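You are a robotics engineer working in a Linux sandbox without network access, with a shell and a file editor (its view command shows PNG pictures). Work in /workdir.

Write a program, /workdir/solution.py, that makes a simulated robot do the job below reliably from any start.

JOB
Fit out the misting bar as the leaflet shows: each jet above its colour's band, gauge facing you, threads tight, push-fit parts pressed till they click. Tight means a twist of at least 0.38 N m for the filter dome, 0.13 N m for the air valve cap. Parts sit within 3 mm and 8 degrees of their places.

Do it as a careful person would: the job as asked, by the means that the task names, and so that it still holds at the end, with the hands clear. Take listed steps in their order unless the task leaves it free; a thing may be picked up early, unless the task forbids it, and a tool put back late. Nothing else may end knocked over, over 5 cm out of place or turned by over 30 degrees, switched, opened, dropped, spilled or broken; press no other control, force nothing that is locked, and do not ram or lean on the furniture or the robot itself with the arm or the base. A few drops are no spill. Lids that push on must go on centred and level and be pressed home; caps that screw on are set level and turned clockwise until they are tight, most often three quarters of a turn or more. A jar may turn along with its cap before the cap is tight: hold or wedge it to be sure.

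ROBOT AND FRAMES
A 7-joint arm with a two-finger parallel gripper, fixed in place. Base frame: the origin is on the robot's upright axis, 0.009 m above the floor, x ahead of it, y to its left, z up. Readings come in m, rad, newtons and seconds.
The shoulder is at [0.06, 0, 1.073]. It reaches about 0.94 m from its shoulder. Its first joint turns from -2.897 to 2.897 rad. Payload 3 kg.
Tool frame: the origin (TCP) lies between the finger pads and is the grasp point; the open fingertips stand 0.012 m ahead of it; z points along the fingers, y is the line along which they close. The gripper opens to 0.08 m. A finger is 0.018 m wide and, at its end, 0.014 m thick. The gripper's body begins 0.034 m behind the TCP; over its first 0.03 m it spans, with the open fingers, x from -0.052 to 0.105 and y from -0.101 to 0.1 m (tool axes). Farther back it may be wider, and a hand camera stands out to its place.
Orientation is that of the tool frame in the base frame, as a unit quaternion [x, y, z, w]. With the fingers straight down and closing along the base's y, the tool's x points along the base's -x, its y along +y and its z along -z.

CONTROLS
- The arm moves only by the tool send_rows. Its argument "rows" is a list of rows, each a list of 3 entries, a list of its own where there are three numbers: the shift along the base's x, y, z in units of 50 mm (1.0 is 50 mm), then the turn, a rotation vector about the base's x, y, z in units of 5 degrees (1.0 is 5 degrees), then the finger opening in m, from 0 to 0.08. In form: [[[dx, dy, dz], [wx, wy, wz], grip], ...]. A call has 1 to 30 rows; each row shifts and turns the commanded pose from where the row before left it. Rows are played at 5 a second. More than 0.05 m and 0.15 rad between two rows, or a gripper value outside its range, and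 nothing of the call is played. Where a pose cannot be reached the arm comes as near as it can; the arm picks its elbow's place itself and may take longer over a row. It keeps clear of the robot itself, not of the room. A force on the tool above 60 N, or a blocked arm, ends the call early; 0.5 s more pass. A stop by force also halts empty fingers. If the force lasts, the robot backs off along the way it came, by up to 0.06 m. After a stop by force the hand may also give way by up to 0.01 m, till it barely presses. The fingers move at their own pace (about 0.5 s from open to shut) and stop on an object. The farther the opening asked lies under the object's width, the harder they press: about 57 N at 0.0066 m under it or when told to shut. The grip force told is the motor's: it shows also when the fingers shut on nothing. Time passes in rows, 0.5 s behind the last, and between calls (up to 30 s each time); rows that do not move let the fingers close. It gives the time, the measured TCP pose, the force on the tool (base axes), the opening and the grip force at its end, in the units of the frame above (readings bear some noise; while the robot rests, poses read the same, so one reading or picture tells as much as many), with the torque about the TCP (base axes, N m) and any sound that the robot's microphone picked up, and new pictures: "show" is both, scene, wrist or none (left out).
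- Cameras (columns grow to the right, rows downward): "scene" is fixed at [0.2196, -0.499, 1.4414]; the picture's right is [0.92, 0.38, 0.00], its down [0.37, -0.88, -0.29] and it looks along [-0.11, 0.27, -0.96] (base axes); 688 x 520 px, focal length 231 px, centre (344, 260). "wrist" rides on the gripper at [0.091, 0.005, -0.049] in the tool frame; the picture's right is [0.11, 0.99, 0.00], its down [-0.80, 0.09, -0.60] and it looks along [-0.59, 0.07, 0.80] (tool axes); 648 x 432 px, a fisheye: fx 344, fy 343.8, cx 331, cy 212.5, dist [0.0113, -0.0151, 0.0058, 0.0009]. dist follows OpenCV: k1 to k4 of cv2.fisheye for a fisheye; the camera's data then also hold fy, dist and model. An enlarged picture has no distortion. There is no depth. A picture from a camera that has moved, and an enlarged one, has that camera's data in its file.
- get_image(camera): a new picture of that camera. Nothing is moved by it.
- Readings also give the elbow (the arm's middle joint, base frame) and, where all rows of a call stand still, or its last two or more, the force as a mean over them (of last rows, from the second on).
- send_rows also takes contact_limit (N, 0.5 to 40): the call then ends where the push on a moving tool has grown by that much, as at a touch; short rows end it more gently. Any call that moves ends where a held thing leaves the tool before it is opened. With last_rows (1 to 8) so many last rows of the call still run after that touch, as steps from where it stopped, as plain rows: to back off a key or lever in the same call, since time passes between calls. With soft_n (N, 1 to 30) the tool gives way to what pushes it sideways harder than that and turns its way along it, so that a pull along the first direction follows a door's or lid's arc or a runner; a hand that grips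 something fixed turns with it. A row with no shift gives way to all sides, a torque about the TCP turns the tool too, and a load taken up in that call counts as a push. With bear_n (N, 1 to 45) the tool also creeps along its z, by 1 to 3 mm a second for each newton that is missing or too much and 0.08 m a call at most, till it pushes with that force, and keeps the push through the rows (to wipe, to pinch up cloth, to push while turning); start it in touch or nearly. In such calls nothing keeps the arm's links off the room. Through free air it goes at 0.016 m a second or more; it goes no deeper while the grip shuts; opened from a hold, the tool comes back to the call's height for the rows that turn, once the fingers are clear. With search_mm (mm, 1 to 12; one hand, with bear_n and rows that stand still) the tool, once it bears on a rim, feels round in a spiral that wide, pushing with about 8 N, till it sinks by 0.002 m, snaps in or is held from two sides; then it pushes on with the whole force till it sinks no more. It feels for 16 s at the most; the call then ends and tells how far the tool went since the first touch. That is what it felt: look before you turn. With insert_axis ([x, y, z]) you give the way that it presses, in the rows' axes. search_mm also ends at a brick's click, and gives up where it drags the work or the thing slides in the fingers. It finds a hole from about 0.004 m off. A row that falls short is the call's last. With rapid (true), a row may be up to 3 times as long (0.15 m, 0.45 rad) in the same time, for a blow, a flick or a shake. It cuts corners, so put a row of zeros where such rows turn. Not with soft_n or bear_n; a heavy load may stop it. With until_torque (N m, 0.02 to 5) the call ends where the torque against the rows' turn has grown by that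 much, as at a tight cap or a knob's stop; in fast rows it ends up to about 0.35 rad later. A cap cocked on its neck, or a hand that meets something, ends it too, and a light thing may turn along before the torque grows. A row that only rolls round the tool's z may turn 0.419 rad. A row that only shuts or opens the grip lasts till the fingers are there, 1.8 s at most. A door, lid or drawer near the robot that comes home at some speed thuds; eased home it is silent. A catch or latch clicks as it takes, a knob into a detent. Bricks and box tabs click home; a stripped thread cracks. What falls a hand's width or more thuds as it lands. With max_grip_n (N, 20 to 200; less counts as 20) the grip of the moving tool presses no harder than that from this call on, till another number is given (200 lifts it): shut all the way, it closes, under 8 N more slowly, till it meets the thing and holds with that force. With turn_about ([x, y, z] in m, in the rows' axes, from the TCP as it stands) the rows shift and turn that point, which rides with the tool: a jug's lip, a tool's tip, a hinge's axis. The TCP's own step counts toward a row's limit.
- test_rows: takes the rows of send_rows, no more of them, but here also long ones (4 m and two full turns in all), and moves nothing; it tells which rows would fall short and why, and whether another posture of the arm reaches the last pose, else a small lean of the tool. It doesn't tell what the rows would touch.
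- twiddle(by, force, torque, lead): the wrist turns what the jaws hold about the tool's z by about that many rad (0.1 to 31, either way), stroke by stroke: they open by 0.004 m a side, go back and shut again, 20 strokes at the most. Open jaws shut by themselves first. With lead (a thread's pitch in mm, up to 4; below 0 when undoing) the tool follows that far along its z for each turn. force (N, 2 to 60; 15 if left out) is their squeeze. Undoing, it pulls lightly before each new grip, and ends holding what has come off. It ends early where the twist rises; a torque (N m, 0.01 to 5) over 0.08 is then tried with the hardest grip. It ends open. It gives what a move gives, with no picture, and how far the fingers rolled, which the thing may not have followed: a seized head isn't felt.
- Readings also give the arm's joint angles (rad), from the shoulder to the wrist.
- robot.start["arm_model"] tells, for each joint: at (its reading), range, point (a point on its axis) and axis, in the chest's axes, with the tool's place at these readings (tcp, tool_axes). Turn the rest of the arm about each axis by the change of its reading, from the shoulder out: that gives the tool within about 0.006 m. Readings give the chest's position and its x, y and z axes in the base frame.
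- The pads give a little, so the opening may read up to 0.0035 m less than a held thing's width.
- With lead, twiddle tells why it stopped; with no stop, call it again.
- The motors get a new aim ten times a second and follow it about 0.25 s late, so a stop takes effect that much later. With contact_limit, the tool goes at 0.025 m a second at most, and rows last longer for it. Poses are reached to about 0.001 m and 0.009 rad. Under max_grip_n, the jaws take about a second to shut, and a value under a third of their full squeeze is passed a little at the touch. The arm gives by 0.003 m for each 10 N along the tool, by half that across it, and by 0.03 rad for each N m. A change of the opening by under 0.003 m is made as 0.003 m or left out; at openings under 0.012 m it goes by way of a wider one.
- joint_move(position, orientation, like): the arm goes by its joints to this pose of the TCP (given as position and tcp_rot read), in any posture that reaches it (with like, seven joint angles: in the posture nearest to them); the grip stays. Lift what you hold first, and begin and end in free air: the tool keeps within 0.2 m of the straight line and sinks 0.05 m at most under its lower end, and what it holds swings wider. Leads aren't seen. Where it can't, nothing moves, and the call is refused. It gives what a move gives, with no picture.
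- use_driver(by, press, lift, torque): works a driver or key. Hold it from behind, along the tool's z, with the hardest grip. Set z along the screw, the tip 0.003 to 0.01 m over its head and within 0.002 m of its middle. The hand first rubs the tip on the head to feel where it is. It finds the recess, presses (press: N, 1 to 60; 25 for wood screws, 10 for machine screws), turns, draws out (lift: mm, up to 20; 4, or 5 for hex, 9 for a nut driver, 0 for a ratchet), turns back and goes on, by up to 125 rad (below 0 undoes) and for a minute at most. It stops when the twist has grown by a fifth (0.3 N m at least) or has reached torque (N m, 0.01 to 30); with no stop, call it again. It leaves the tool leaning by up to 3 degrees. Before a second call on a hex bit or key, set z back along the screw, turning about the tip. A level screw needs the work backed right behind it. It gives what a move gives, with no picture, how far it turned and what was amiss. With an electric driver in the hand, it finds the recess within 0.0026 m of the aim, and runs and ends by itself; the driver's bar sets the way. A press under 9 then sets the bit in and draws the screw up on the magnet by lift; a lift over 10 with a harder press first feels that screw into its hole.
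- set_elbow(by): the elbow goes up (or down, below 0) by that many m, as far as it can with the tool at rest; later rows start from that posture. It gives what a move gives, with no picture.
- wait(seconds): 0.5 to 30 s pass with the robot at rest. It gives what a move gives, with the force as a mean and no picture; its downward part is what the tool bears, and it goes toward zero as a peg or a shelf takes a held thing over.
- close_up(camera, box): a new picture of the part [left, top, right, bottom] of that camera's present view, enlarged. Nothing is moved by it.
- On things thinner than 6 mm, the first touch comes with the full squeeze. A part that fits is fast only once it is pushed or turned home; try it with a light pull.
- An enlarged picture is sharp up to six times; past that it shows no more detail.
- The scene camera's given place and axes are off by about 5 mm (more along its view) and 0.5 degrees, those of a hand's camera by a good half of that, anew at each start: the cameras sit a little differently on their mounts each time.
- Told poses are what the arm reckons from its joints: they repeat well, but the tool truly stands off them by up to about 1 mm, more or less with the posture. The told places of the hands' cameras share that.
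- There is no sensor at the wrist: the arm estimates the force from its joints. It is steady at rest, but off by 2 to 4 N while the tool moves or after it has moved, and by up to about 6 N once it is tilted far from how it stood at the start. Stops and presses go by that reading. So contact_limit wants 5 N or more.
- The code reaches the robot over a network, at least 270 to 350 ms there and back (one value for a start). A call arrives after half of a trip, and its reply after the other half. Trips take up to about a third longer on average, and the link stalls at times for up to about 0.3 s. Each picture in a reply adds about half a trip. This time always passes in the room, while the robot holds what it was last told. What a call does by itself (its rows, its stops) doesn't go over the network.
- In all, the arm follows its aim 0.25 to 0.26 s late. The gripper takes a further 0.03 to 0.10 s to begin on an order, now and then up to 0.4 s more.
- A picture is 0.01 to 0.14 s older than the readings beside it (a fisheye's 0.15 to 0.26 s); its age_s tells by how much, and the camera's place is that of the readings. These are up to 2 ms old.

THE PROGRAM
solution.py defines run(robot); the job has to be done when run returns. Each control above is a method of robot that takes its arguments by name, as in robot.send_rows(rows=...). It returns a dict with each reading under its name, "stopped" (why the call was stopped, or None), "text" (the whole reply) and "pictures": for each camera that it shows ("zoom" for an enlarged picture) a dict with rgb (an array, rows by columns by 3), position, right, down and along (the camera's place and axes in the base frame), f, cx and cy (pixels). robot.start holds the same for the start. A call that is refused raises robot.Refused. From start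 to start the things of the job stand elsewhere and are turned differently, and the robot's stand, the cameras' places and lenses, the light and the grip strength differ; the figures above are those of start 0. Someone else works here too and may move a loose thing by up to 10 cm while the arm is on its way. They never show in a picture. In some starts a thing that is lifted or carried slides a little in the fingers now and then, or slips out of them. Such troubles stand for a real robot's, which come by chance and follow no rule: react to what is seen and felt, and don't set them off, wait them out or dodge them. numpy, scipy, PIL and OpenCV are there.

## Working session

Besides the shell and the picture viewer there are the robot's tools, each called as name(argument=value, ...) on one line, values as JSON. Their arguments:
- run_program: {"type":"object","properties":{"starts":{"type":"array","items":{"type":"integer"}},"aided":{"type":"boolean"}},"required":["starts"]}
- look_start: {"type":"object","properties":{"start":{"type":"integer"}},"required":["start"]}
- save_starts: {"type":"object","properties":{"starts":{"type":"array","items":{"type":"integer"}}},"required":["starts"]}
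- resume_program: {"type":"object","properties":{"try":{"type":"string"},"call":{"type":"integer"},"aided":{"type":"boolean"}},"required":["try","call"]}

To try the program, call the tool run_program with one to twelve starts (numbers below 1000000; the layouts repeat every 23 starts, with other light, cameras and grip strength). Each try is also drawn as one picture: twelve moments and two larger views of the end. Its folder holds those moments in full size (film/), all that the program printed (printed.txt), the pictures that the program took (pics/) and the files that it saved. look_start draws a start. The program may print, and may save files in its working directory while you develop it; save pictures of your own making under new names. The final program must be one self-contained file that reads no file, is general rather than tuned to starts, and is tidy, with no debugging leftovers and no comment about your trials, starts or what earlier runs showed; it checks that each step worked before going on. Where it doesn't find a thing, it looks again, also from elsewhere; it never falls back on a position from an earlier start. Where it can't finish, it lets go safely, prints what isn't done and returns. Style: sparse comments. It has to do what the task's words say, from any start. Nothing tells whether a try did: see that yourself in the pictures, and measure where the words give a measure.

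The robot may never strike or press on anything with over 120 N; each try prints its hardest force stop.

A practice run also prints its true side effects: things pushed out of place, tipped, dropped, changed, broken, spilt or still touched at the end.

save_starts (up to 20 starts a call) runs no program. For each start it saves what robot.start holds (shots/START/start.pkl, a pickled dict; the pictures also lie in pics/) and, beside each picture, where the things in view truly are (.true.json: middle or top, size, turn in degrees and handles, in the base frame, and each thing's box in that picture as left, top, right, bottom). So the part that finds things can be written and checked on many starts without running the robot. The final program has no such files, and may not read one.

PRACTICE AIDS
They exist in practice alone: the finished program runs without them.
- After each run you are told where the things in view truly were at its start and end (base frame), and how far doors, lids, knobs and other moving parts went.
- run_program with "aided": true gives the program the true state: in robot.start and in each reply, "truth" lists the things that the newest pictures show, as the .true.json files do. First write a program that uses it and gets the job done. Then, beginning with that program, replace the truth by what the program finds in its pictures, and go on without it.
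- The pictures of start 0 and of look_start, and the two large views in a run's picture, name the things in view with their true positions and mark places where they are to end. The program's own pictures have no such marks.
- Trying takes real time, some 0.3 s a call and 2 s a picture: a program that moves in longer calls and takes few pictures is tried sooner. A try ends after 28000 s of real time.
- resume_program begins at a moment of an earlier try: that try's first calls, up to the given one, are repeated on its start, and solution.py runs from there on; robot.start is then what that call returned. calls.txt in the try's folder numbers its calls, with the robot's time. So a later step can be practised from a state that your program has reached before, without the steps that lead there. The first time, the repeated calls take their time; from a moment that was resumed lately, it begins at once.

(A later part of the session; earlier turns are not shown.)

run_program(starts=[12,13,14,15,16,17,18,19,20,21,22])

```text
start 12: the program ran to its end; ended at 79 s after 39 calls; force stops 0; side effects: none; picture: runs/010_start12/film.png
truly, at the start (base frame, m): seal ring middle [0.113, 0.577, 0.756], turned 153.0 degrees; valve float middle [0.476, 0.386, 0.747], turned -47.0 degrees; mesh cartridge middle [0.071, 0.741, 0.759], turned -75.0 degrees; filter dome middle [0.264, 0.571, 0.754], turned -12.0 degrees; air valve cap middle [0.644, 0.347, 0.742], turned 114.0 degrees; small pressure gauge middle [0.13, 0.668, 0.741], turned 110.0 degrees; mist riser middle [0.359, 0.373, 0.773], turned -136.0 degrees; mist riser middle [0.404, 0.337, 0.773], turned 62.0 degrees; mist riser middle [0.449, 0.301, 0.773], turned 130.0 degrees; mist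 riser middle [0.494, 0.265, 0.773], turned 150.0 degrees; blue jet middle [0.366, 0.289, 0.752], turned 132.0 degrees; orange jet middle [0.219, 0.463, 0.738], turned 66.0 degrees; green jet middle [0.333, 0.469, 0.738], turned -27.0 degrees; red jet middle [0.55, 0.174, 0.738], turned 137.0 degrees; mist spreader middle [0.186, 0.42, 0.739], turned -58.0 degrees; mist spreader middle [0.303, 0.396, 0.739], turned 95.0 degrees
truly, at the end (base frame, m): seal ring middle [0.113, 0.577, 0.756], turned 153.0 degrees; valve float middle [0.476, 0.386, 0.747], turned -47.0 degrees; mesh cartridge middle [0.071, 0.741, 0.759], turned -75.0 degrees; filter dome middle [0.264, 0.571, 0.754], turned -12.0 degrees; air valve cap middle [0.644, 0.347, 0.742], turned 114.0 degrees; small pressure gauge middle [0.13, 0.668, 0.741], turned 110.0 degrees; mist riser middle [0.359, 0.373, 0.773], turned -136.0 degrees; mist riser middle [0.404, 0.337, 0.773], turned 62.0 degrees; mist riser middle [0.449, 0.301, 0.773], turned 130.0 degrees; mist riser middle [0.494, 0.265, 0.773], turned 150.0 degrees; blue jet middle [0.366, 0.289, 0.752], turned 132.0 degrees; orange jet middle [0.219, 0.463, 0.738], turned 66.0 degrees; green jet middle [0.333, 0.469, 0.738], turned -27.0 degrees; red jet middle [0.55, 0.174, 0.738], turned 137.0 degrees; mist spreader middle [0.186, 0.42, 0.739], turned -58.0 degrees; mist spreader middle [0.303, 0.396, 0.739], turned 95.0 degrees
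bar 0.7 0.56 0.39 [-0.     0.004  0.   ]

start 13: the program ran to its end; ended at 77 s after 39 calls; force stops 0; side effects: none; picture: runs/010_start13/film.png
truly, at the start (base frame, m): seal ring middle [0.264, 0.505, 0.773], turned 107.0 degrees; valve float middle [0.757, 0.006, 0.764], turned 123.0 degrees; mesh cartridge middle [0.44, 0.4, 0.776], turned -144.0 degrees; filter dome middle [0.358, 0.571, 0.771], turned -87.0 degrees; air valve cap middle [0.733, 0.098, 0.759], turned -41.0 degrees; small pressure gauge middle [0.304, 0.657, 0.757], turned -59.0 degrees; mist riser middle [0.487, 0.252, 0.79], turned 15.0 degrees; mist riser middle [0.534, 0.218, 0.79], turned -28.0 degrees; mist riser middle [0.582, 0.183, 0.79], turned -144.0 degrees; mist riser middle [0.63, 0.149, 0.79], turned -16.0 degrees; blue jet middle [0.589, 0.391, 0.763], turned -95.0 degrees; orange jet middle [0.336, 0.379, 0.755], turned -31.0 degrees; green jet middle [0.408, 0.233, 0.755], turned -3.0 degrees; red jet middle [0.452, 0.463, 0.755], turned 146.0 degrees; mist spreader middle [0.568, 0.283, 0.756], turned 76.0 degrees; mist spreader middle [0.715, 0.314, 0.764], turned -109.0 degrees
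truly, at the end (base frame, m): seal ring middle [0.264, 0.505, 0.773], turned 107.0 degrees; valve float middle [0.757, 0.006, 0.764], turned 123.0 degrees; mesh cartridge middle [0.44, 0.4, 0.776], turned -144.0 degrees; filter dome middle [0.358, 0.571, 0.771], turned -87.0 degrees; air valve cap middle [0.733, 0.098, 0.759], turned -41.0 degrees; small pressure gauge middle [0.304, 0.657, 0.757], turned -59.0 degrees; mist riser middle [0.487, 0.252, 0.79], turned 15.0 degrees; mist riser middle [0.534, 0.218, 0.79], turned -28.0 degrees; mist riser middle [0.582, 0.183, 0.79], turned -144.0 degrees; mist riser middle [0.63, 0.149, 0.79], turned -16.0 degrees; blue jet middle [0.589, 0.391, 0.763], turned -95.0 degrees; orange jet middle [0.336, 0.379, 0.755], turned -31.0 degrees; green jet middle [0.408, 0.233, 0.755], turned -3.0 degrees; red jet middle [0.452, 0.463, 0.755], turned 146.0 degrees; mist spreader middle [0.568, 0.283, 0.756], turned 76.0 degrees; mist spreader middle [0.715, 0.314, 0.764], turned -109.0 degrees
bar 0.7 0.72 0.68 [-0.0073  0.0047  0.    ]

start 14: the program ran to its end; ended at 61 s after 35 calls; force stops 0; side effects: none; picture: runs/010_start14/film.png
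truly, at the start (base frame, m): seal ring middle [0.342, 0.42, 0.773], turned 151.0 degrees; valve float middle [0.504, 0.19, 0.765], turned -164.0 degrees; mesh cartridge middle [0.752, -0.012, 0.776], turned -65.0 degrees; filter dome middle [0.487, 0.603, 0.771], turned -83.0 degrees; air valve cap middle [0.843, -0.025, 0.759], turned -36.0 degrees; small pressure gauge middle [0.331, 0.529, 0.758], turned 125.0 degrees; mist riser middle [0.636, 0.191, 0.79], turned 68.0 degrees; mist riser middle [0.669, 0.145, 0.79], turned -146.0 degrees; mist riser middle [0.702, 0.099, 0.79], turned 54.0 degrees; mist riser middle [0.734, 0.052, 0.79], turned -157.0 degrees; blue jet middle [0.64, -0.063, 0.756], turned -92.0 degrees; orange jet middle [0.716, 0.305, 0.763], turned 98.0 degrees; green jet middle [0.824, 0.022, 0.756], turned 8.0 degrees; red jet middle [0.813, 0.111, 0.756], turned -66.0 degrees; mist spreader middle [0.581, 0.294, 0.756], turned 4.0 degrees; mist spreader middle [0.513, 0.274, 0.756], turned -4.0 degrees
truly, at the end (base frame, m): seal ring middle [0.342, 0.42, 0.773], turned 151.0 degrees; valve float middle [0.504, 0.19, 0.765], turned -164.0 degrees; mesh cartridge middle [0.752, -0.012, 0.776], turned -65.0 degrees; filter dome middle [0.487, 0.603, 0.771], turned -83.0 degrees; air valve cap middle [0.843, -0.025, 0.759], turned -36.0 degrees; mist riser middle [0.636, 0.191, 0.79], turned 68.0 degrees; mist riser middle [0.669, 0.145, 0.79], turned -146.0 degrees; mist riser middle [0.702, 0.099, 0.79], turned 54.0 degrees; mist riser middle [0.734, 0.052, 0.79], turned -157.0 degrees; blue jet middle [0.64, -0.063, 0.756], turned -92.0 degrees; orange jet middle [0.716, 0.305, 0.763], turned 98.0 degrees; green jet middle [0.824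, 0.022, 0.756], turned 8.0 degrees; red jet middle [0.813, 0.111, 0.756], turned -66.0 degrees; mist spreader middle [0.581, 0.294, 0.756], turned 4.0 degrees; mist spreader middle [0.513, 0.274, 0.756], turned -4.0 degrees; mist spreader middle [0.45, 0.126, 0.756], turned -56.0 degrees
bar 0 0.72 0.75 [0. 0. 0.]

start 15: the program ran to its end; ended at 74 s after 39 calls; force stops 0; side effects: none; picture: runs/010_start15/film.png
truly, at the start (base frame, m): seal ring middle [0.131, 0.633, 0.77], turned -60.0 degrees; valve float middle [0.546, 0.187, 0.76], turned -89.0 degrees; mesh cartridge middle [0.292, 0.666, 0.773], turned -6.0 degrees; filter dome middle [0.217, 0.807, 0.768], turned -156.0 degrees; air valve cap middle [0.631, 0.358, 0.763], turned -109.0 degrees; small pressure gauge middle [0.75, 0.269, 0.753], turned 88.0 degrees; mist riser middle [0.452, 0.425, 0.787], turned 157.0 degrees; mist riser middle [0.493, 0.381, 0.787], turned 168.0 degrees; mist riser middle [0.535, 0.338, 0.787], turned -77.0 degrees; mist riser middle [0.577, 0.294, 0.787], turned -167.0 degrees; blue jet middle [0.452, 0.532, 0.751], turned -105.0 degrees; orange jet middle [0.378, 0.311, 0.751], turned 168.0 degrees; green jet middle [0.598, 0.149, 0.751], turned 88.0 degrees; red jet middle [0.567, 0.382, 0.751], turned -23.0 degrees; mist spreader middle [0.33, 0.424, 0.752], turned 87.0 degrees; mist spreader middle [0.388, 0.487, 0.752], turned -139.0 degrees
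truly, at the end (base frame, m): seal ring middle [0.131, 0.633, 0.77], turned -60.0 degrees; valve float middle [0.546, 0.187, 0.76], turned -89.0 degrees; mesh cartridge middle [0.292, 0.666, 0.773], turned -6.0 degrees; filter dome middle [0.217, 0.807, 0.768], turned -156.0 degrees; air valve cap middle [0.631, 0.358, 0.763], turned -109.0 degrees; small pressure gauge middle [0.75, 0.269, 0.753], turned 88.0 degrees; mist riser middle [0.452, 0.425, 0.787], turned 157.0 degrees; mist riser middle [0.493, 0.381, 0.787], turned 168.0 degrees; mist riser middle [0.535, 0.338, 0.787], turned -77.0 degrees; mist riser middle [0.577, 0.294, 0.787], turned -167.0 degrees; blue jet middle [0.452, 0.532, 0.751], turned -105.0 degrees; orange jet middle [0.378, 0.311, 0.751], turned 168.0 degrees; green jet middle [0.598, 0.149, 0.751], turned 88.0 degrees; red jet middle [0.567, 0.382, 0.751], turned -23.0 degrees; mist spreader middle [0.33, 0.424, 0.752], turned 87.0 degrees; mist spreader middle [0.388, 0.487, 0.752], turned -139.0 degrees
bar 0.7 0.6 0.64 [-0.008 -0.     0.   ]

start 16: the program ran to its end; ended at 63 s after 35 calls; force stops 0; side effects: none; picture: runs/010_start16/film.png
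truly, at the start (base frame, m): seal ring middle [0.049, 0.551, 0.76], turned 144.0 degrees; valve float middle [0.515, 0.274, 0.75], turned 56.0 degrees; mesh cartridge middle [0.141, 0.703, 0.763], turned -57.0 degrees; filter dome middle [-0.049, 0.63, 0.758], turned 36.0 degrees; air valve cap middle [0.591, 0.12, 0.744], turned -120.0 degrees; small pressure gauge middle [0.307, 0.472, 0.742], turned 0.0 degrees; mist riser middle [0.332, 0.371, 0.779], turned -76.0 degrees; mist riser middle [0.379, 0.326, 0.779], turned -77.0 degrees; mist riser middle [0.425, 0.281, 0.779], turned -156.0 degrees; mist riser middle [0.471, 0.236, 0.779], turned -141.0 degrees; blue jet middle [0.354, 0.163, 0.74], turned 112.0 degrees; orange jet middle [0.253, 0.262, 0.74], turned 30.0 degrees; green jet middle [0.501, 0.179, 0.74], turned 20.0 degrees; red jet middle [0.155, 0.604, 0.74], turned -120.0 degrees; mist spreader middle [0.185, 0.442, 0.74], turned 65.0 degrees; mist spreader middle [0.258, 0.517, 0.74], turned 5.0 degrees
truly, at the end (base frame, m): seal ring middle [0.049, 0.551, 0.76], turned 144.0 degrees; valve float middle [0.515, 0.274, 0.75], turned 56.0 degrees; mesh cartridge middle [0.141, 0.703, 0.763], turned -57.0 degrees; filter dome middle [-0.049, 0.63, 0.758], turned 36.0 degrees; air valve cap middle [0.591, 0.12, 0.744], turned -120.0 degrees; small pressure gauge middle [0.307, 0.472, 0.742], turned 0.0 degrees; mist riser middle [0.332, 0.371, 0.779], turned -76.0 degrees; mist riser middle [0.379, 0.326, 0.779], turned -77.0 degrees; mist riser middle [0.425, 0.281, 0.779], turned -156.0 degrees; mist riser middle [0.471, 0.236, 0.779], turned -141.0 degrees; blue jet middle [0.354, 0.163, 0.74], turned 112.0 degrees; orange jet middle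 [0.253, 0.262, 0.74], turned 30.0 degrees; green jet middle [0.501, 0.179, 0.74], turned 20.0 degrees; red jet middle [0.155, 0.604, 0.74], turned -120.0 degrees; mist spreader middle [0.185, 0.442, 0.74], turned 65.0 degrees; mist spreader middle [0.258, 0.517, 0.74], turned 5.0 degrees
bar 0 0.51 0.53 [-0.004 -0.004  0.   ]

start 17: the program ran to its end; ended at 61 s after 35 calls; force stops 0; side effects: none; picture: runs/010_start17/film.png
truly, at the start (base frame, m): seal ring middle [0.264, 0.557, 0.767], turned -67.0 degrees; valve float middle [0.825, 0.009, 0.758], turned -58.0 degrees; mesh cartridge middle [0.442, 0.387, 0.771], turned -173.0 degrees; filter dome middle [0.412, 0.54, 0.765], turned 88.0 degrees; air valve cap middle [0.763, 0.173, 0.752], turned -144.0 degrees; small pressure gauge middle [0.447, 0.777, 0.75], turned 3.0 degrees; mist riser middle [0.53, 0.325, 0.786], turned 21.0 degrees; mist riser middle [0.57, 0.275, 0.786], turned 179.0 degrees; mist riser middle [0.609, 0.225, 0.786], turned -72.0 degrees; mist riser middle [0.648, 0.176, 0.786], turned -115.0 degrees; blue jet middle [0.64, 0.263, 0.748], turned -173.0 degrees; orange jet middle [0.52, 0.117, 0.748], turned -176.0 degrees; green jet middle [0.602, 0.397, 0.756], turned -170.0 degrees; red jet middle [0.488, 0.437, 0.748], turned 15.0 degrees; mist spreader middle [0.279, 0.412, 0.749], turned -140.0 degrees; mist spreader middle [0.156, 0.647, 0.749], turned -53.0 degrees
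truly, at the end (base frame, m): seal ring middle [0.264, 0.557, 0.767], turned -67.0 degrees; valve float middle [0.825, 0.009, 0.758], turned -58.0 degrees; mesh cartridge middle [0.442, 0.387, 0.771], turned -173.0 degrees; filter dome middle [0.412, 0.54, 0.765], turned 88.0 degrees; air valve cap middle [0.763, 0.173, 0.752], turned -144.0 degrees; small pressure gauge middle [0.447, 0.777, 0.75], turned 3.0 degrees; mist riser middle [0.53, 0.325, 0.786], turned 21.0 degrees; mist riser middle [0.57, 0.275, 0.786], turned 179.0 degrees; mist riser middle [0.609, 0.225, 0.786], turned -72.0 degrees; mist riser middle [0.648, 0.176, 0.786], turned -115.0 degrees; blue jet middle [0.64, 0.263, 0.748], turned -173.0 degrees; orange jet middle [0.52, 0.117, 0.748], turned -176.0 degrees; green jet middle [0.602, 0.397, 0.756], turned -170.0 degrees; red jet middle [0.488, 0.437, 0.748], turned 15.0 degrees; mist spreader middle [0.279, 0.412, 0.749], turned -140.0 degrees; mist spreader middle [0.156, 0.647, 0.749], turned -53.0 degrees
bar 0 0.7 0.63 [0. 0. 0.]

start 18: the program ran to its end; ended at 64 s after 35 calls; force stops 0; side effects: none; picture: runs/010_start18/film.png
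truly, at the start (base frame, m): seal ring middle [0.163, 0.592, 0.765], turned -41.0 degrees; valve float middle [0.4, 0.44, 0.757], turned -34.0 degrees; mesh cartridge middle [0.364, 0.522, 0.768], turned 170.0 degrees; filter dome middle [0.23, 0.712, 0.763], turned 5.0 degrees; air valve cap middle [0.811, 0.373, 0.751], turned 27.0 degrees; small pressure gauge middle [0.309, 0.778, 0.75], turned -127.0 degrees; mist riser middle [0.432, 0.38, 0.781], turned -102.0 degrees; mist riser middle [0.48, 0.35, 0.781], turned -164.0 degrees; mist riser middle [0.528, 0.321, 0.781], turned 131.0 degrees; mist riser middle [0.576, 0.292, 0.781], turned -86.0 degrees; blue jet middle [0.528, 0.147, 0.748], turned -97.0 degrees; orange jet middle [0.286, 0.409, 0.748], turned 74.0 degrees; green jet middle [0.686, 0.238, 0.748], turned 129.0 degrees; red jet middle [0.689, 0.317, 0.748], turned -139.0 degrees; mist spreader middle [0.261, 0.461, 0.748], turned 165.0 degrees; mist spreader middle [0.445, 0.471, 0.748], turned -95.0 degrees
truly, at the end (base frame, m): seal ring middle [0.163, 0.592, 0.765], turned -41.0 degrees; valve float middle [0.4, 0.44, 0.757], turned -34.0 degrees; mesh cartridge middle [0.364, 0.522, 0.768], turned 170.0 degrees; filter dome middle [0.23, 0.712, 0.763], turned 5.0 degrees; air valve cap middle [0.811, 0.373, 0.751], turned 27.0 degrees; small pressure gauge middle [0.309, 0.778, 0.75], turned -127.0 degrees; mist riser middle [0.432, 0.38, 0.781], turned -102.0 degrees; mist riser middle [0.48, 0.35, 0.781], turned -164.0 degrees; mist riser middle [0.528, 0.321, 0.781], turned 131.0 degrees; mist riser middle [0.576, 0.292, 0.781], turned -86.0 degrees; blue jet middle [0.528, 0.147, 0.748], turned -97.0 degrees; orange jet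 middle [0.286, 0.409, 0.748], turned 74.0 degrees; green jet middle [0.686, 0.238, 0.748], turned 129.0 degrees; red jet middle [0.689, 0.317, 0.748], turned -139.0 degrees; mist spreader middle [0.261, 0.461, 0.748], turned 165.0 degrees; mist spreader middle [0.445, 0.471, 0.748], turned -95.0 degrees
bar 0 0.77 0.41 [0.004 0.    0.   ]

start 19: the program ran to its end; ended at 64 s after 35 calls; force stops 0; side effects: none; picture: runs/010_start19/film.png
truly, at the start (base frame, m): seal ring middle [0.239, 0.639, 0.77], turned -49.0 degrees; valve float middle [0.675, 0.134, 0.762], turned 23.0 degrees; mesh cartridge middle [0.211, 0.78, 0.773], turned -55.0 degrees; filter dome middle [0.341, 0.623, 0.769], turned -166.0 degrees; air valve cap middle [0.771, 0.168, 0.757], turned -147.0 degrees; small pressure gauge middle [0.306, 0.727, 0.755], turned -15.0 degrees; mist riser middle [0.457, 0.361, 0.787], turned -142.0 degrees; mist riser middle [0.503, 0.329, 0.787], turned -13.0 degrees; mist riser middle [0.55, 0.297, 0.787], turned 30.0 degrees; mist riser middle [0.596, 0.266, 0.787], turned 130.0 degrees; blue jet middle [0.448, 0.528, 0.753], turned -25.0 degrees; orange jet middle [0.374, 0.357, 0.753], turned -137.0 degrees; green jet middle [0.395, 0.451, 0.753], turned 44.0 degrees; red jet middle [0.75, 0.28, 0.753], turned -11.0 degrees; mist spreader middle [0.385, 0.567, 0.754], turned -128.0 degrees; mist spreader middle [0.244, 0.76, 0.754], turned -29.0 degrees
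truly, at the end (base frame, m): seal ring middle [0.239, 0.639, 0.77], turned -49.0 degrees; valve float middle [0.675, 0.134, 0.762], turned 23.0 degrees; mesh cartridge middle [0.211, 0.78, 0.773], turned -55.0 degrees; filter dome middle [0.341, 0.623, 0.769], turned -166.0 degrees; air valve cap middle [0.771, 0.168, 0.757], turned -147.0 degrees; small pressure gauge middle [0.306, 0.727, 0.755], turned -15.0 degrees; mist riser middle [0.457, 0.361, 0.787], turned -142.0 degrees; mist riser middle [0.503, 0.329, 0.787], turned -13.0 degrees; mist riser middle [0.55, 0.297, 0.787], turned 30.0 degrees; mist riser middle [0.596, 0.266, 0.787], turned 130.0 degrees; blue jet middle [0.448, 0.528, 0.753], turned -25.0 degrees; orange jet middle [0.374, 0.357, 0.753], turned -137.0 degrees; green jet middle [0.395, 0.451, 0.753], turned 44.0 degrees; red jet middle [0.75, 0.28, 0.753], turned -11.0 degrees; mist spreader middle [0.385, 0.567, 0.754], turned -128.0 degrees; mist spreader middle [0.244, 0.76, 0.754], turned -29.0 degrees
bar 0 0.49 0.51 [0.0156 0.     0.    ]

start 20: the program ran to its end; ended at 62 s after 35 calls; force stops 0; side effects: none; picture: runs/010_start20/film.png
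truly, at the start (base frame, m): valve float middle [0.151, 0.576, 0.756], turned -6.0 degrees; mesh cartridge middle [0.829, 0.222, 0.767], turned 80.0 degrees; filter dome middle [0.317, 0.416, 0.762], turned 16.0 degrees; air valve cap middle [0.826, 0.307, 0.75], turned -29.0 degrees; small pressure gauge middle [0.449, 0.389, 0.749], turned -167.0 degrees; mist riser middle [0.532, 0.382, 0.781], turned -20.0 degrees; mist riser middle [0.582, 0.356, 0.781], turned 114.0 degrees; mist riser middle [0.632, 0.329, 0.781], turned 121.0 degrees; mist riser middle [0.683, 0.303, 0.781], turned -20.0 degrees; blue jet middle [0.75, 0.324, 0.747], turned -145.0 degrees; orange jet middle [0.522, 0.456, 0.747], turned 105.0 degrees; green jet middle [0.378, 0.34, 0.747], turned 45.0 degrees; red jet middle [0.218, 0.461, 0.747], turned -4.0 degrees; mist spreader middle [0.482, 0.495, 0.747], turned 23.0 degrees; mist spreader middle [0.522, 0.251, 0.747], turned 83.0 degrees; mist spreader middle [0.467, 0.272, 0.747], turned -148.0 degrees
truly, at the end (base frame, m): valve float middle [0.151, 0.576, 0.756], turned -6.0 degrees; mesh cartridge middle [0.829, 0.222, 0.767], turned 80.0 degrees; filter dome middle [0.317, 0.416, 0.762], turned 16.0 degrees; air valve cap middle [0.826, 0.307, 0.75], turned -29.0 degrees; small pressure gauge middle [0.449, 0.389, 0.749], turned -167.0 degrees; mist riser middle [0.532, 0.382, 0.781], turned -20.0 degrees; mist riser middle [0.582, 0.356, 0.781], turned 114.0 degrees; mist riser middle [0.632, 0.329, 0.781], turned 121.0 degrees; mist riser middle [0.683, 0.303, 0.781], turned -20.0 degrees; blue jet middle [0.75, 0.324, 0.747], turned -145.0 degrees; orange jet middle [0.522, 0.456, 0.747], turned 105.0 degrees;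 green jet middle [0.378, 0.34, 0.747], turned 45.0 degrees; red jet middle [0.218, 0.461, 0.747], turned -4.0 degrees; mist spreader middle [0.482, 0.495, 0.747], turned 23.0 degrees; mist spreader middle [0.522, 0.251, 0.747], turned 83.0 degrees; mist spreader middle [0.467, 0.272, 0.747], turned -148.0 degrees
bar 0 0.71 0.48 [0. 0. 0.]

start 21: the program ran to its end; ended at 64 s after 35 calls; force stops 0; side effects: none; picture: runs/010_start21/film.png
truly, at the start (base frame, m): seal ring middle [0.219, 0.625, 0.766], turned -48.0 degrees; valve float middle [0.496, 0.236, 0.757], turned -174.0 degrees; mesh cartridge middle [0.357, 0.434, 0.768], turned 165.0 degrees; filter dome middle [0.334, 0.815, 0.764], turned 91.0 degrees; air valve cap middle [0.699, 0.215, 0.752], turned -64.0 degrees; small pressure gauge middle [0.259, 0.702, 0.75], turned 28.0 degrees; mist riser middle [0.504, 0.401, 0.782], turned -48.0 degrees; mist riser middle [0.543, 0.359, 0.782], turned -48.0 degrees; mist riser middle [0.581, 0.317, 0.782], turned -48.0 degrees; mist riser middle [0.619, 0.275, 0.782], turned -48.0 degrees; blue jet middle [0.74, 0.276, 0.748], turned 97.0 degrees; orange jet middle [0.653, 0.313, 0.748], turned -16.0 degrees; green jet middle [0.761, 0.222, 0.748], turned 128.0 degrees; red jet middle [0.587, 0.599, 0.748], turned -68.0 degrees; mist spreader middle [0.394, 0.615, 0.749], turned -122.0 degrees; mist spreader middle [0.335, 0.506, 0.749], turned 37.0 degrees
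truly, at the end (base frame, m): seal ring middle [0.219, 0.625, 0.766], turned -48.0 degrees; valve float middle [0.496, 0.236, 0.757], turned -174.0 degrees; mesh cartridge middle [0.357, 0.434, 0.768], turned 165.0 degrees; filter dome middle [0.334, 0.815, 0.764], turned 91.0 degrees; air valve cap middle [0.699, 0.215, 0.752], turned -64.0 degrees; small pressure gauge middle [0.259, 0.702, 0.75], turned 28.0 degrees; mist riser middle [0.504, 0.401, 0.782], turned -48.0 degrees; mist riser middle [0.543, 0.359, 0.782], turned -48.0 degrees; mist riser middle [0.581, 0.317, 0.782], turned -48.0 degrees; mist riser middle [0.619, 0.275, 0.782], turned -48.0 degrees; blue jet middle [0.74, 0.276, 0.748], turned 97.0 degrees; orange jet middle [0.653, 0.313, 0.748], turned -16.0 degrees; green jet middle [0.761, 0.222, 0.748], turned 128.0 degrees; red jet middle [0.587, 0.599, 0.748], turned -68.0 degrees; mist spreader middle [0.394, 0.615, 0.749], turned -122.0 degrees; mist spreader middle [0.335, 0.506, 0.749], turned 37.0 degrees
bar 0 0.52 0.44 [-0.     0.004  0.   ]

start 22: the program ran to its end; ended at 62 s after 35 calls; force stops 0; side effects: none; picture: runs/010_start22/film.png
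truly, at the start (base frame, m): seal ring middle [0.191, 0.573, 0.768], turned -39.0 degrees; valve float middle [0.596, 0.145, 0.759], turned -130.0 degrees; mesh cartridge middle [0.306, 0.688, 0.771], turned -124.0 degrees; filter dome middle [0.316, 0.821, 0.766], turned -13.0 degrees; air valve cap middle [0.655, 0.127, 0.753], turned 141.0 degrees; small pressure gauge middle [0.435, 0.542, 0.756], turned -62.0 degrees; mist riser middle [0.489, 0.398, 0.787], turned 156.0 degrees; mist riser middle [0.535, 0.355, 0.787], turned -54.0 degrees; mist riser middle [0.582, 0.311, 0.787], turned 116.0 degrees; mist riser middle [0.628, 0.267, 0.787], turned -137.0 degrees; blue jet middle [0.507, 0.433, 0.749], turned 112.0 degrees; orange jet middle [0.649, 0.332, 0.749], turned -174.0 degrees; green jet middle [0.488, 0.226, 0.749], turned 104.0 degrees; red jet middle [0.537, 0.401, 0.748], turned 31.0 degrees; mist spreader middle [0.312, 0.62, 0.749], turned 22.0 degrees; mist spreader middle [0.182, 0.496, 0.749], turned 88.0 degrees
truly, at the end (base frame, m): seal ring middle [0.191, 0.573, 0.768], turned -39.0 degrees; valve float middle [0.596, 0.145, 0.759], turned -130.0 degrees; mesh cartridge middle [0.306, 0.688, 0.771], turned -124.0 degrees; filter dome middle [0.316, 0.821, 0.766], turned -13.0 degrees; air valve cap middle [0.655, 0.127, 0.753], turned 141.0 degrees; small pressure gauge middle [0.435, 0.542, 0.756], turned -62.0 degrees; mist riser middle [0.489, 0.398, 0.787], turned 156.0 degrees; mist riser middle [0.535, 0.355, 0.787], turned -54.0 degrees; mist riser middle [0.582, 0.311, 0.787], turned 116.0 degrees; mist riser middle [0.628, 0.267, 0.787], turned -137.0 degrees; blue jet middle [0.507, 0.433, 0.749], turned 112.0 degrees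; orange jet middle [0.649, 0.332, 0.749], turned -174.0 degrees; green jet middle [0.488, 0.226, 0.749], turned 104.0 degrees; red jet middle [0.537, 0.401, 0.748], turned 31.0 degrees; mist spreader middle [0.312, 0.62, 0.749], turned 22.0 degrees; mist spreader middle [0.182, 0.496, 0.749], turned 88.0 degrees
bar 0 0.51 0.51 [-0.0069  0.004   0.    ]
```

```bash
cd /workdir; ls runs/*/survey.pkl | wc -l; df -h . | tail -1; du -sh runs
```

```text
23
/dev/vda        252G  2.4G   79G   3% /
987M	runs
```

```bash
cd /workdir && wc -l src/*.py dev/*.py && cat src/a_geom.py src/b_lathe.py
```

```text
   80 src/a_geom.py
   95 src/b_lathe.py
  210 src/c_view.py
   52 src/d_models.py
   41 src/e_bar.py
  148 src/f_arm.py
   60 dev/base0.py
    9 dev/e1.py
   18 dev/e2.py
   28 dev/e3.py
   10 dev/e4.py
   38 dev/e5.py
   32 dev/lib.py
   56 dev/meas.py
   29 dev/meas1.py
   44 dev/meas2.py
   34 dev/meas3.py
   12 dev/meas4.py
   14 dev/mont.py
   14 dev/summ.py
    7 dev/t1.py
 1031 total
"""Fits out the misting bar: finds each part with the hand camera, stands it upright and seats it."""
import cv2
import numpy as np
from scipy.spatial.transform import Rotation

MM = 0.001
EX, EY, UP = np.eye(3)


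# ---------------------------------------------------------------- geometry

def unit(v):
    v = np.asarray(v, float)
    return v / (np.linalg.norm(v, axis=-1, keepdims=True) + 1e-12)


def norm(v):
    return float(np.linalg.norm(v))


def turn(rotvec):
    return cv2.Rodrigues(np.asarray(rotvec, float))[0]


def rotvec(R):
    return Rotation.from_matrix(R).as_rotvec()


def angle(a, b):
    return float(np.arctan2(norm(np.cross(a, b)), np.dot(a, b)))


def swing(a, b):
    """The shortest rotation that takes direction a to direction b."""
    axis = np.cross(a, b)
    if norm(axis) < 1e-9:
        axis = np.cross(a, EX if abs(a[0]) < 0.9 else EY)
    return turn(unit(axis) * angle(a, b))


def heading(azimuth):
    return np.array([np.cos(azimuth), np.sin(azimuth), 0.0])


def azimuth(v):
    return float(np.arctan2(v[1], v[0]))


def wrap(a):
    return (a + np.pi) % (2 * np.pi) - np.pi


class Pose:
    def __init__(self, p=(0, 0, 0), R=None):
        self.p = np.array(p, float)
        self.R = np.eye(3) if R is None else np.array(R, float)

    def __mul__(self, other):
        return Pose(self.p + self.R @ other.p, self.R @ other.R)

    def __call__(self, points):
        return np.asarray(points) @ self.R.T + self.p

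    @property
    def axis(self):
        return self.R[:, 2]

    def inv(self):
        return Pose(-self.p @ self.R, self.R.T)

    def local(self, points):
        return (np.asarray(points) - self.p) @ self.R

    def shifted(self, d):
        return Pose(self.p + d, self.R)

    def turned(self, R, about):
        return Pose(about + R @ (self.p - about), R @ self.R)


class Lathe:
    """A turned solid. The profile is (radius, height) in mm, counter-clockwise round the material;
    creases are the corners that also show where they are not on the outline."""

    def __init__(self, profile, creases=(), place=None, scale=1.0):
        self.v = np.array(profile, float) * MM * scale
        self.creases = list(creases)
        place = place or Pose()
        self.place = Pose(place.p * scale, place.R)
        self.d = np.roll(self.v, -1, 0) - self.v
        self.n = unit(np.stack([self.d[:, 1], -self.d[:, 0]], 1))

    def crossings(self, P, D):
        """Distances along the rays P + t D at which they pass the surface (nan where they don't)."""
        (r0, h0), (dr, dh) = self.v.T, self.d.T
        flat = np.abs(dh) < 1e-6
        k = dr / np.where(flat, 1, dh)
        pz, dz = P[:, 2:], D[:, 2:]
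        pp, pd, dd = [(a[:, :2] * b[:, :2]).sum(1, keepdims=True) for a, b in ((P, P), (P, D), (D, D))]
        rp = r0 + k * (pz - h0)
        a, b, c = dd - (k * dz) ** 2, pd - rp * k * dz, pp - rp ** 2
        with np.errstate(all="ignore"):
            root = np.sqrt(b * b - a * c)
            hits = []
            for t in ((-b + root) / a, (-b - root) / a):
                u = (pz + t * dz - h0) / dh
                hits.append(np.where(~flat & (u >= 0) & (u <= 1), t, np.nan))
            t = (h0 - pz) / dz
            u = (np.sqrt(pp + 2 * t * pd + t * t * dd) - r0) / dr
            hits.append(np.where(flat & (u >= 0) & (u <= 1), t, np.nan))
        return np.concatenate(hits, 1)

    def edges(self, eye, step):
        """Points, tangents and outward normals of the edges that may show from eye."""
        er, phi = np.hypot(eye[0], eye[1]), azimuth(eye)
        rows = []
        for i, ((r, h), d, n) in enumerate(zip(self.v, self.d, self.n)):
            before = self.n[i - 1]
            if r > 0:
                t = np.linspace(-np.pi, np.pi, max(12, int(2 * np.pi * r / step)), endpoint=False)
                a, b = [m[0] * (er * np.cos(t) - r) + m[1] * (eye[2] - h) > 0 for m in (before, n)]
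                convex = before[0] * n[1] - before[1] * n[0] > 0
                t = t[((a != b) & convex) | (a & b & (i in self.creases))]
                rows.append(np.column_stack([t, np.tile([r, h, 0, 0, 1, *unit(before + n), i], (len(t), 1))]))
            if abs(n[0]) > 1e-3 and max(r, r + d[0]) > 0:
                cos = (r - n[1] * (eye[2] - h) / n[0]) / max(er, 1e-6)
                count = int(np.hypot(*d) / step + 0.5)
                if abs(cos) < 1 and count:
                    u = (np.arange(count) + 0.5) / count
                    for t in (np.arccos(cos), -np.arccos(cos)):
                        rows.append(np.column_stack([np.full(count, t), r + u * d[0], h + u * d[1],
                                                     np.tile([*unit(d), 0, *n], (count, 1)), i + u]))
        t, r, h, tr, th, around, nr, nh, where = np.concatenate(rows).T
        c, s = np.cos(t + phi), np.sin(t + phi)
        return (np.stack([r * c, r * s, h], 1), np.stack([tr * c - around * s, tr * s + around * c, th], 1),
                np.stack([nr * c, nr * s, nh], 1), where)

    def surface(self, step):
        points = []
        for v, d in zip(self.v, self.d):
            for u in np.arange(0, 1, step / max(np.hypot(*d), step)):
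                r, h = v + u * d
                t = np.linspace(0, 2 * np.pi, int(2 * np.pi * r / step) + 1, endpoint=False)
                points.append(np.stack([r * np.cos(t), r * np.sin(t), np.full(len(t), h)], 1))
        return self.place(np.concatenate(points))


class Shape:
    """One or more turned solids in one frame; z is the way up once fitted."""

    def __init__(self, *lathes):
        self.lathes = lathes
        self.points = np.concatenate([lathe.surface(3 * MM) for lathe in lathes])
        low, self.height = self.points[:, 2].min(), self.points[:, 2].max()
        self.middle = UP * (low + self.height) / 2
        self.radius = np.hypot(*self.points[:, :2].T).max()
        self.reach = np.linalg.norm(self.points - self.middle, axis=1).max()

    def crossings(self, P, eye):
        D = unit(eye - P)
        return np.concatenate([l.crossings(l.place.local(P), D @ l.place.R) for l in self.lathes], 1)

    def edges(self, eye, step):
        """Visible edge points, their tangents and normals, and which of them lie on the outline."""
        found = []
        for k, lathe in enumerate(self.lathes):
            P, T, N, where = lathe.edges(lathe.place.local(eye), step)
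            found.append((lathe.place(P), T @ lathe.place.R.T, N @ lathe.place.R.T, where + 100 * k))
        P, T, N, where = [np.concatenate(x) for x in zip(*found)]
        t = self.crossings(P + N * 0.05 * MM, eye)
        seen = ~(t > 0).any(1)
        self.where = where[seen]
        return P[seen], T[seen], N[seen], ~(t[seen] < 0).any(1)
```

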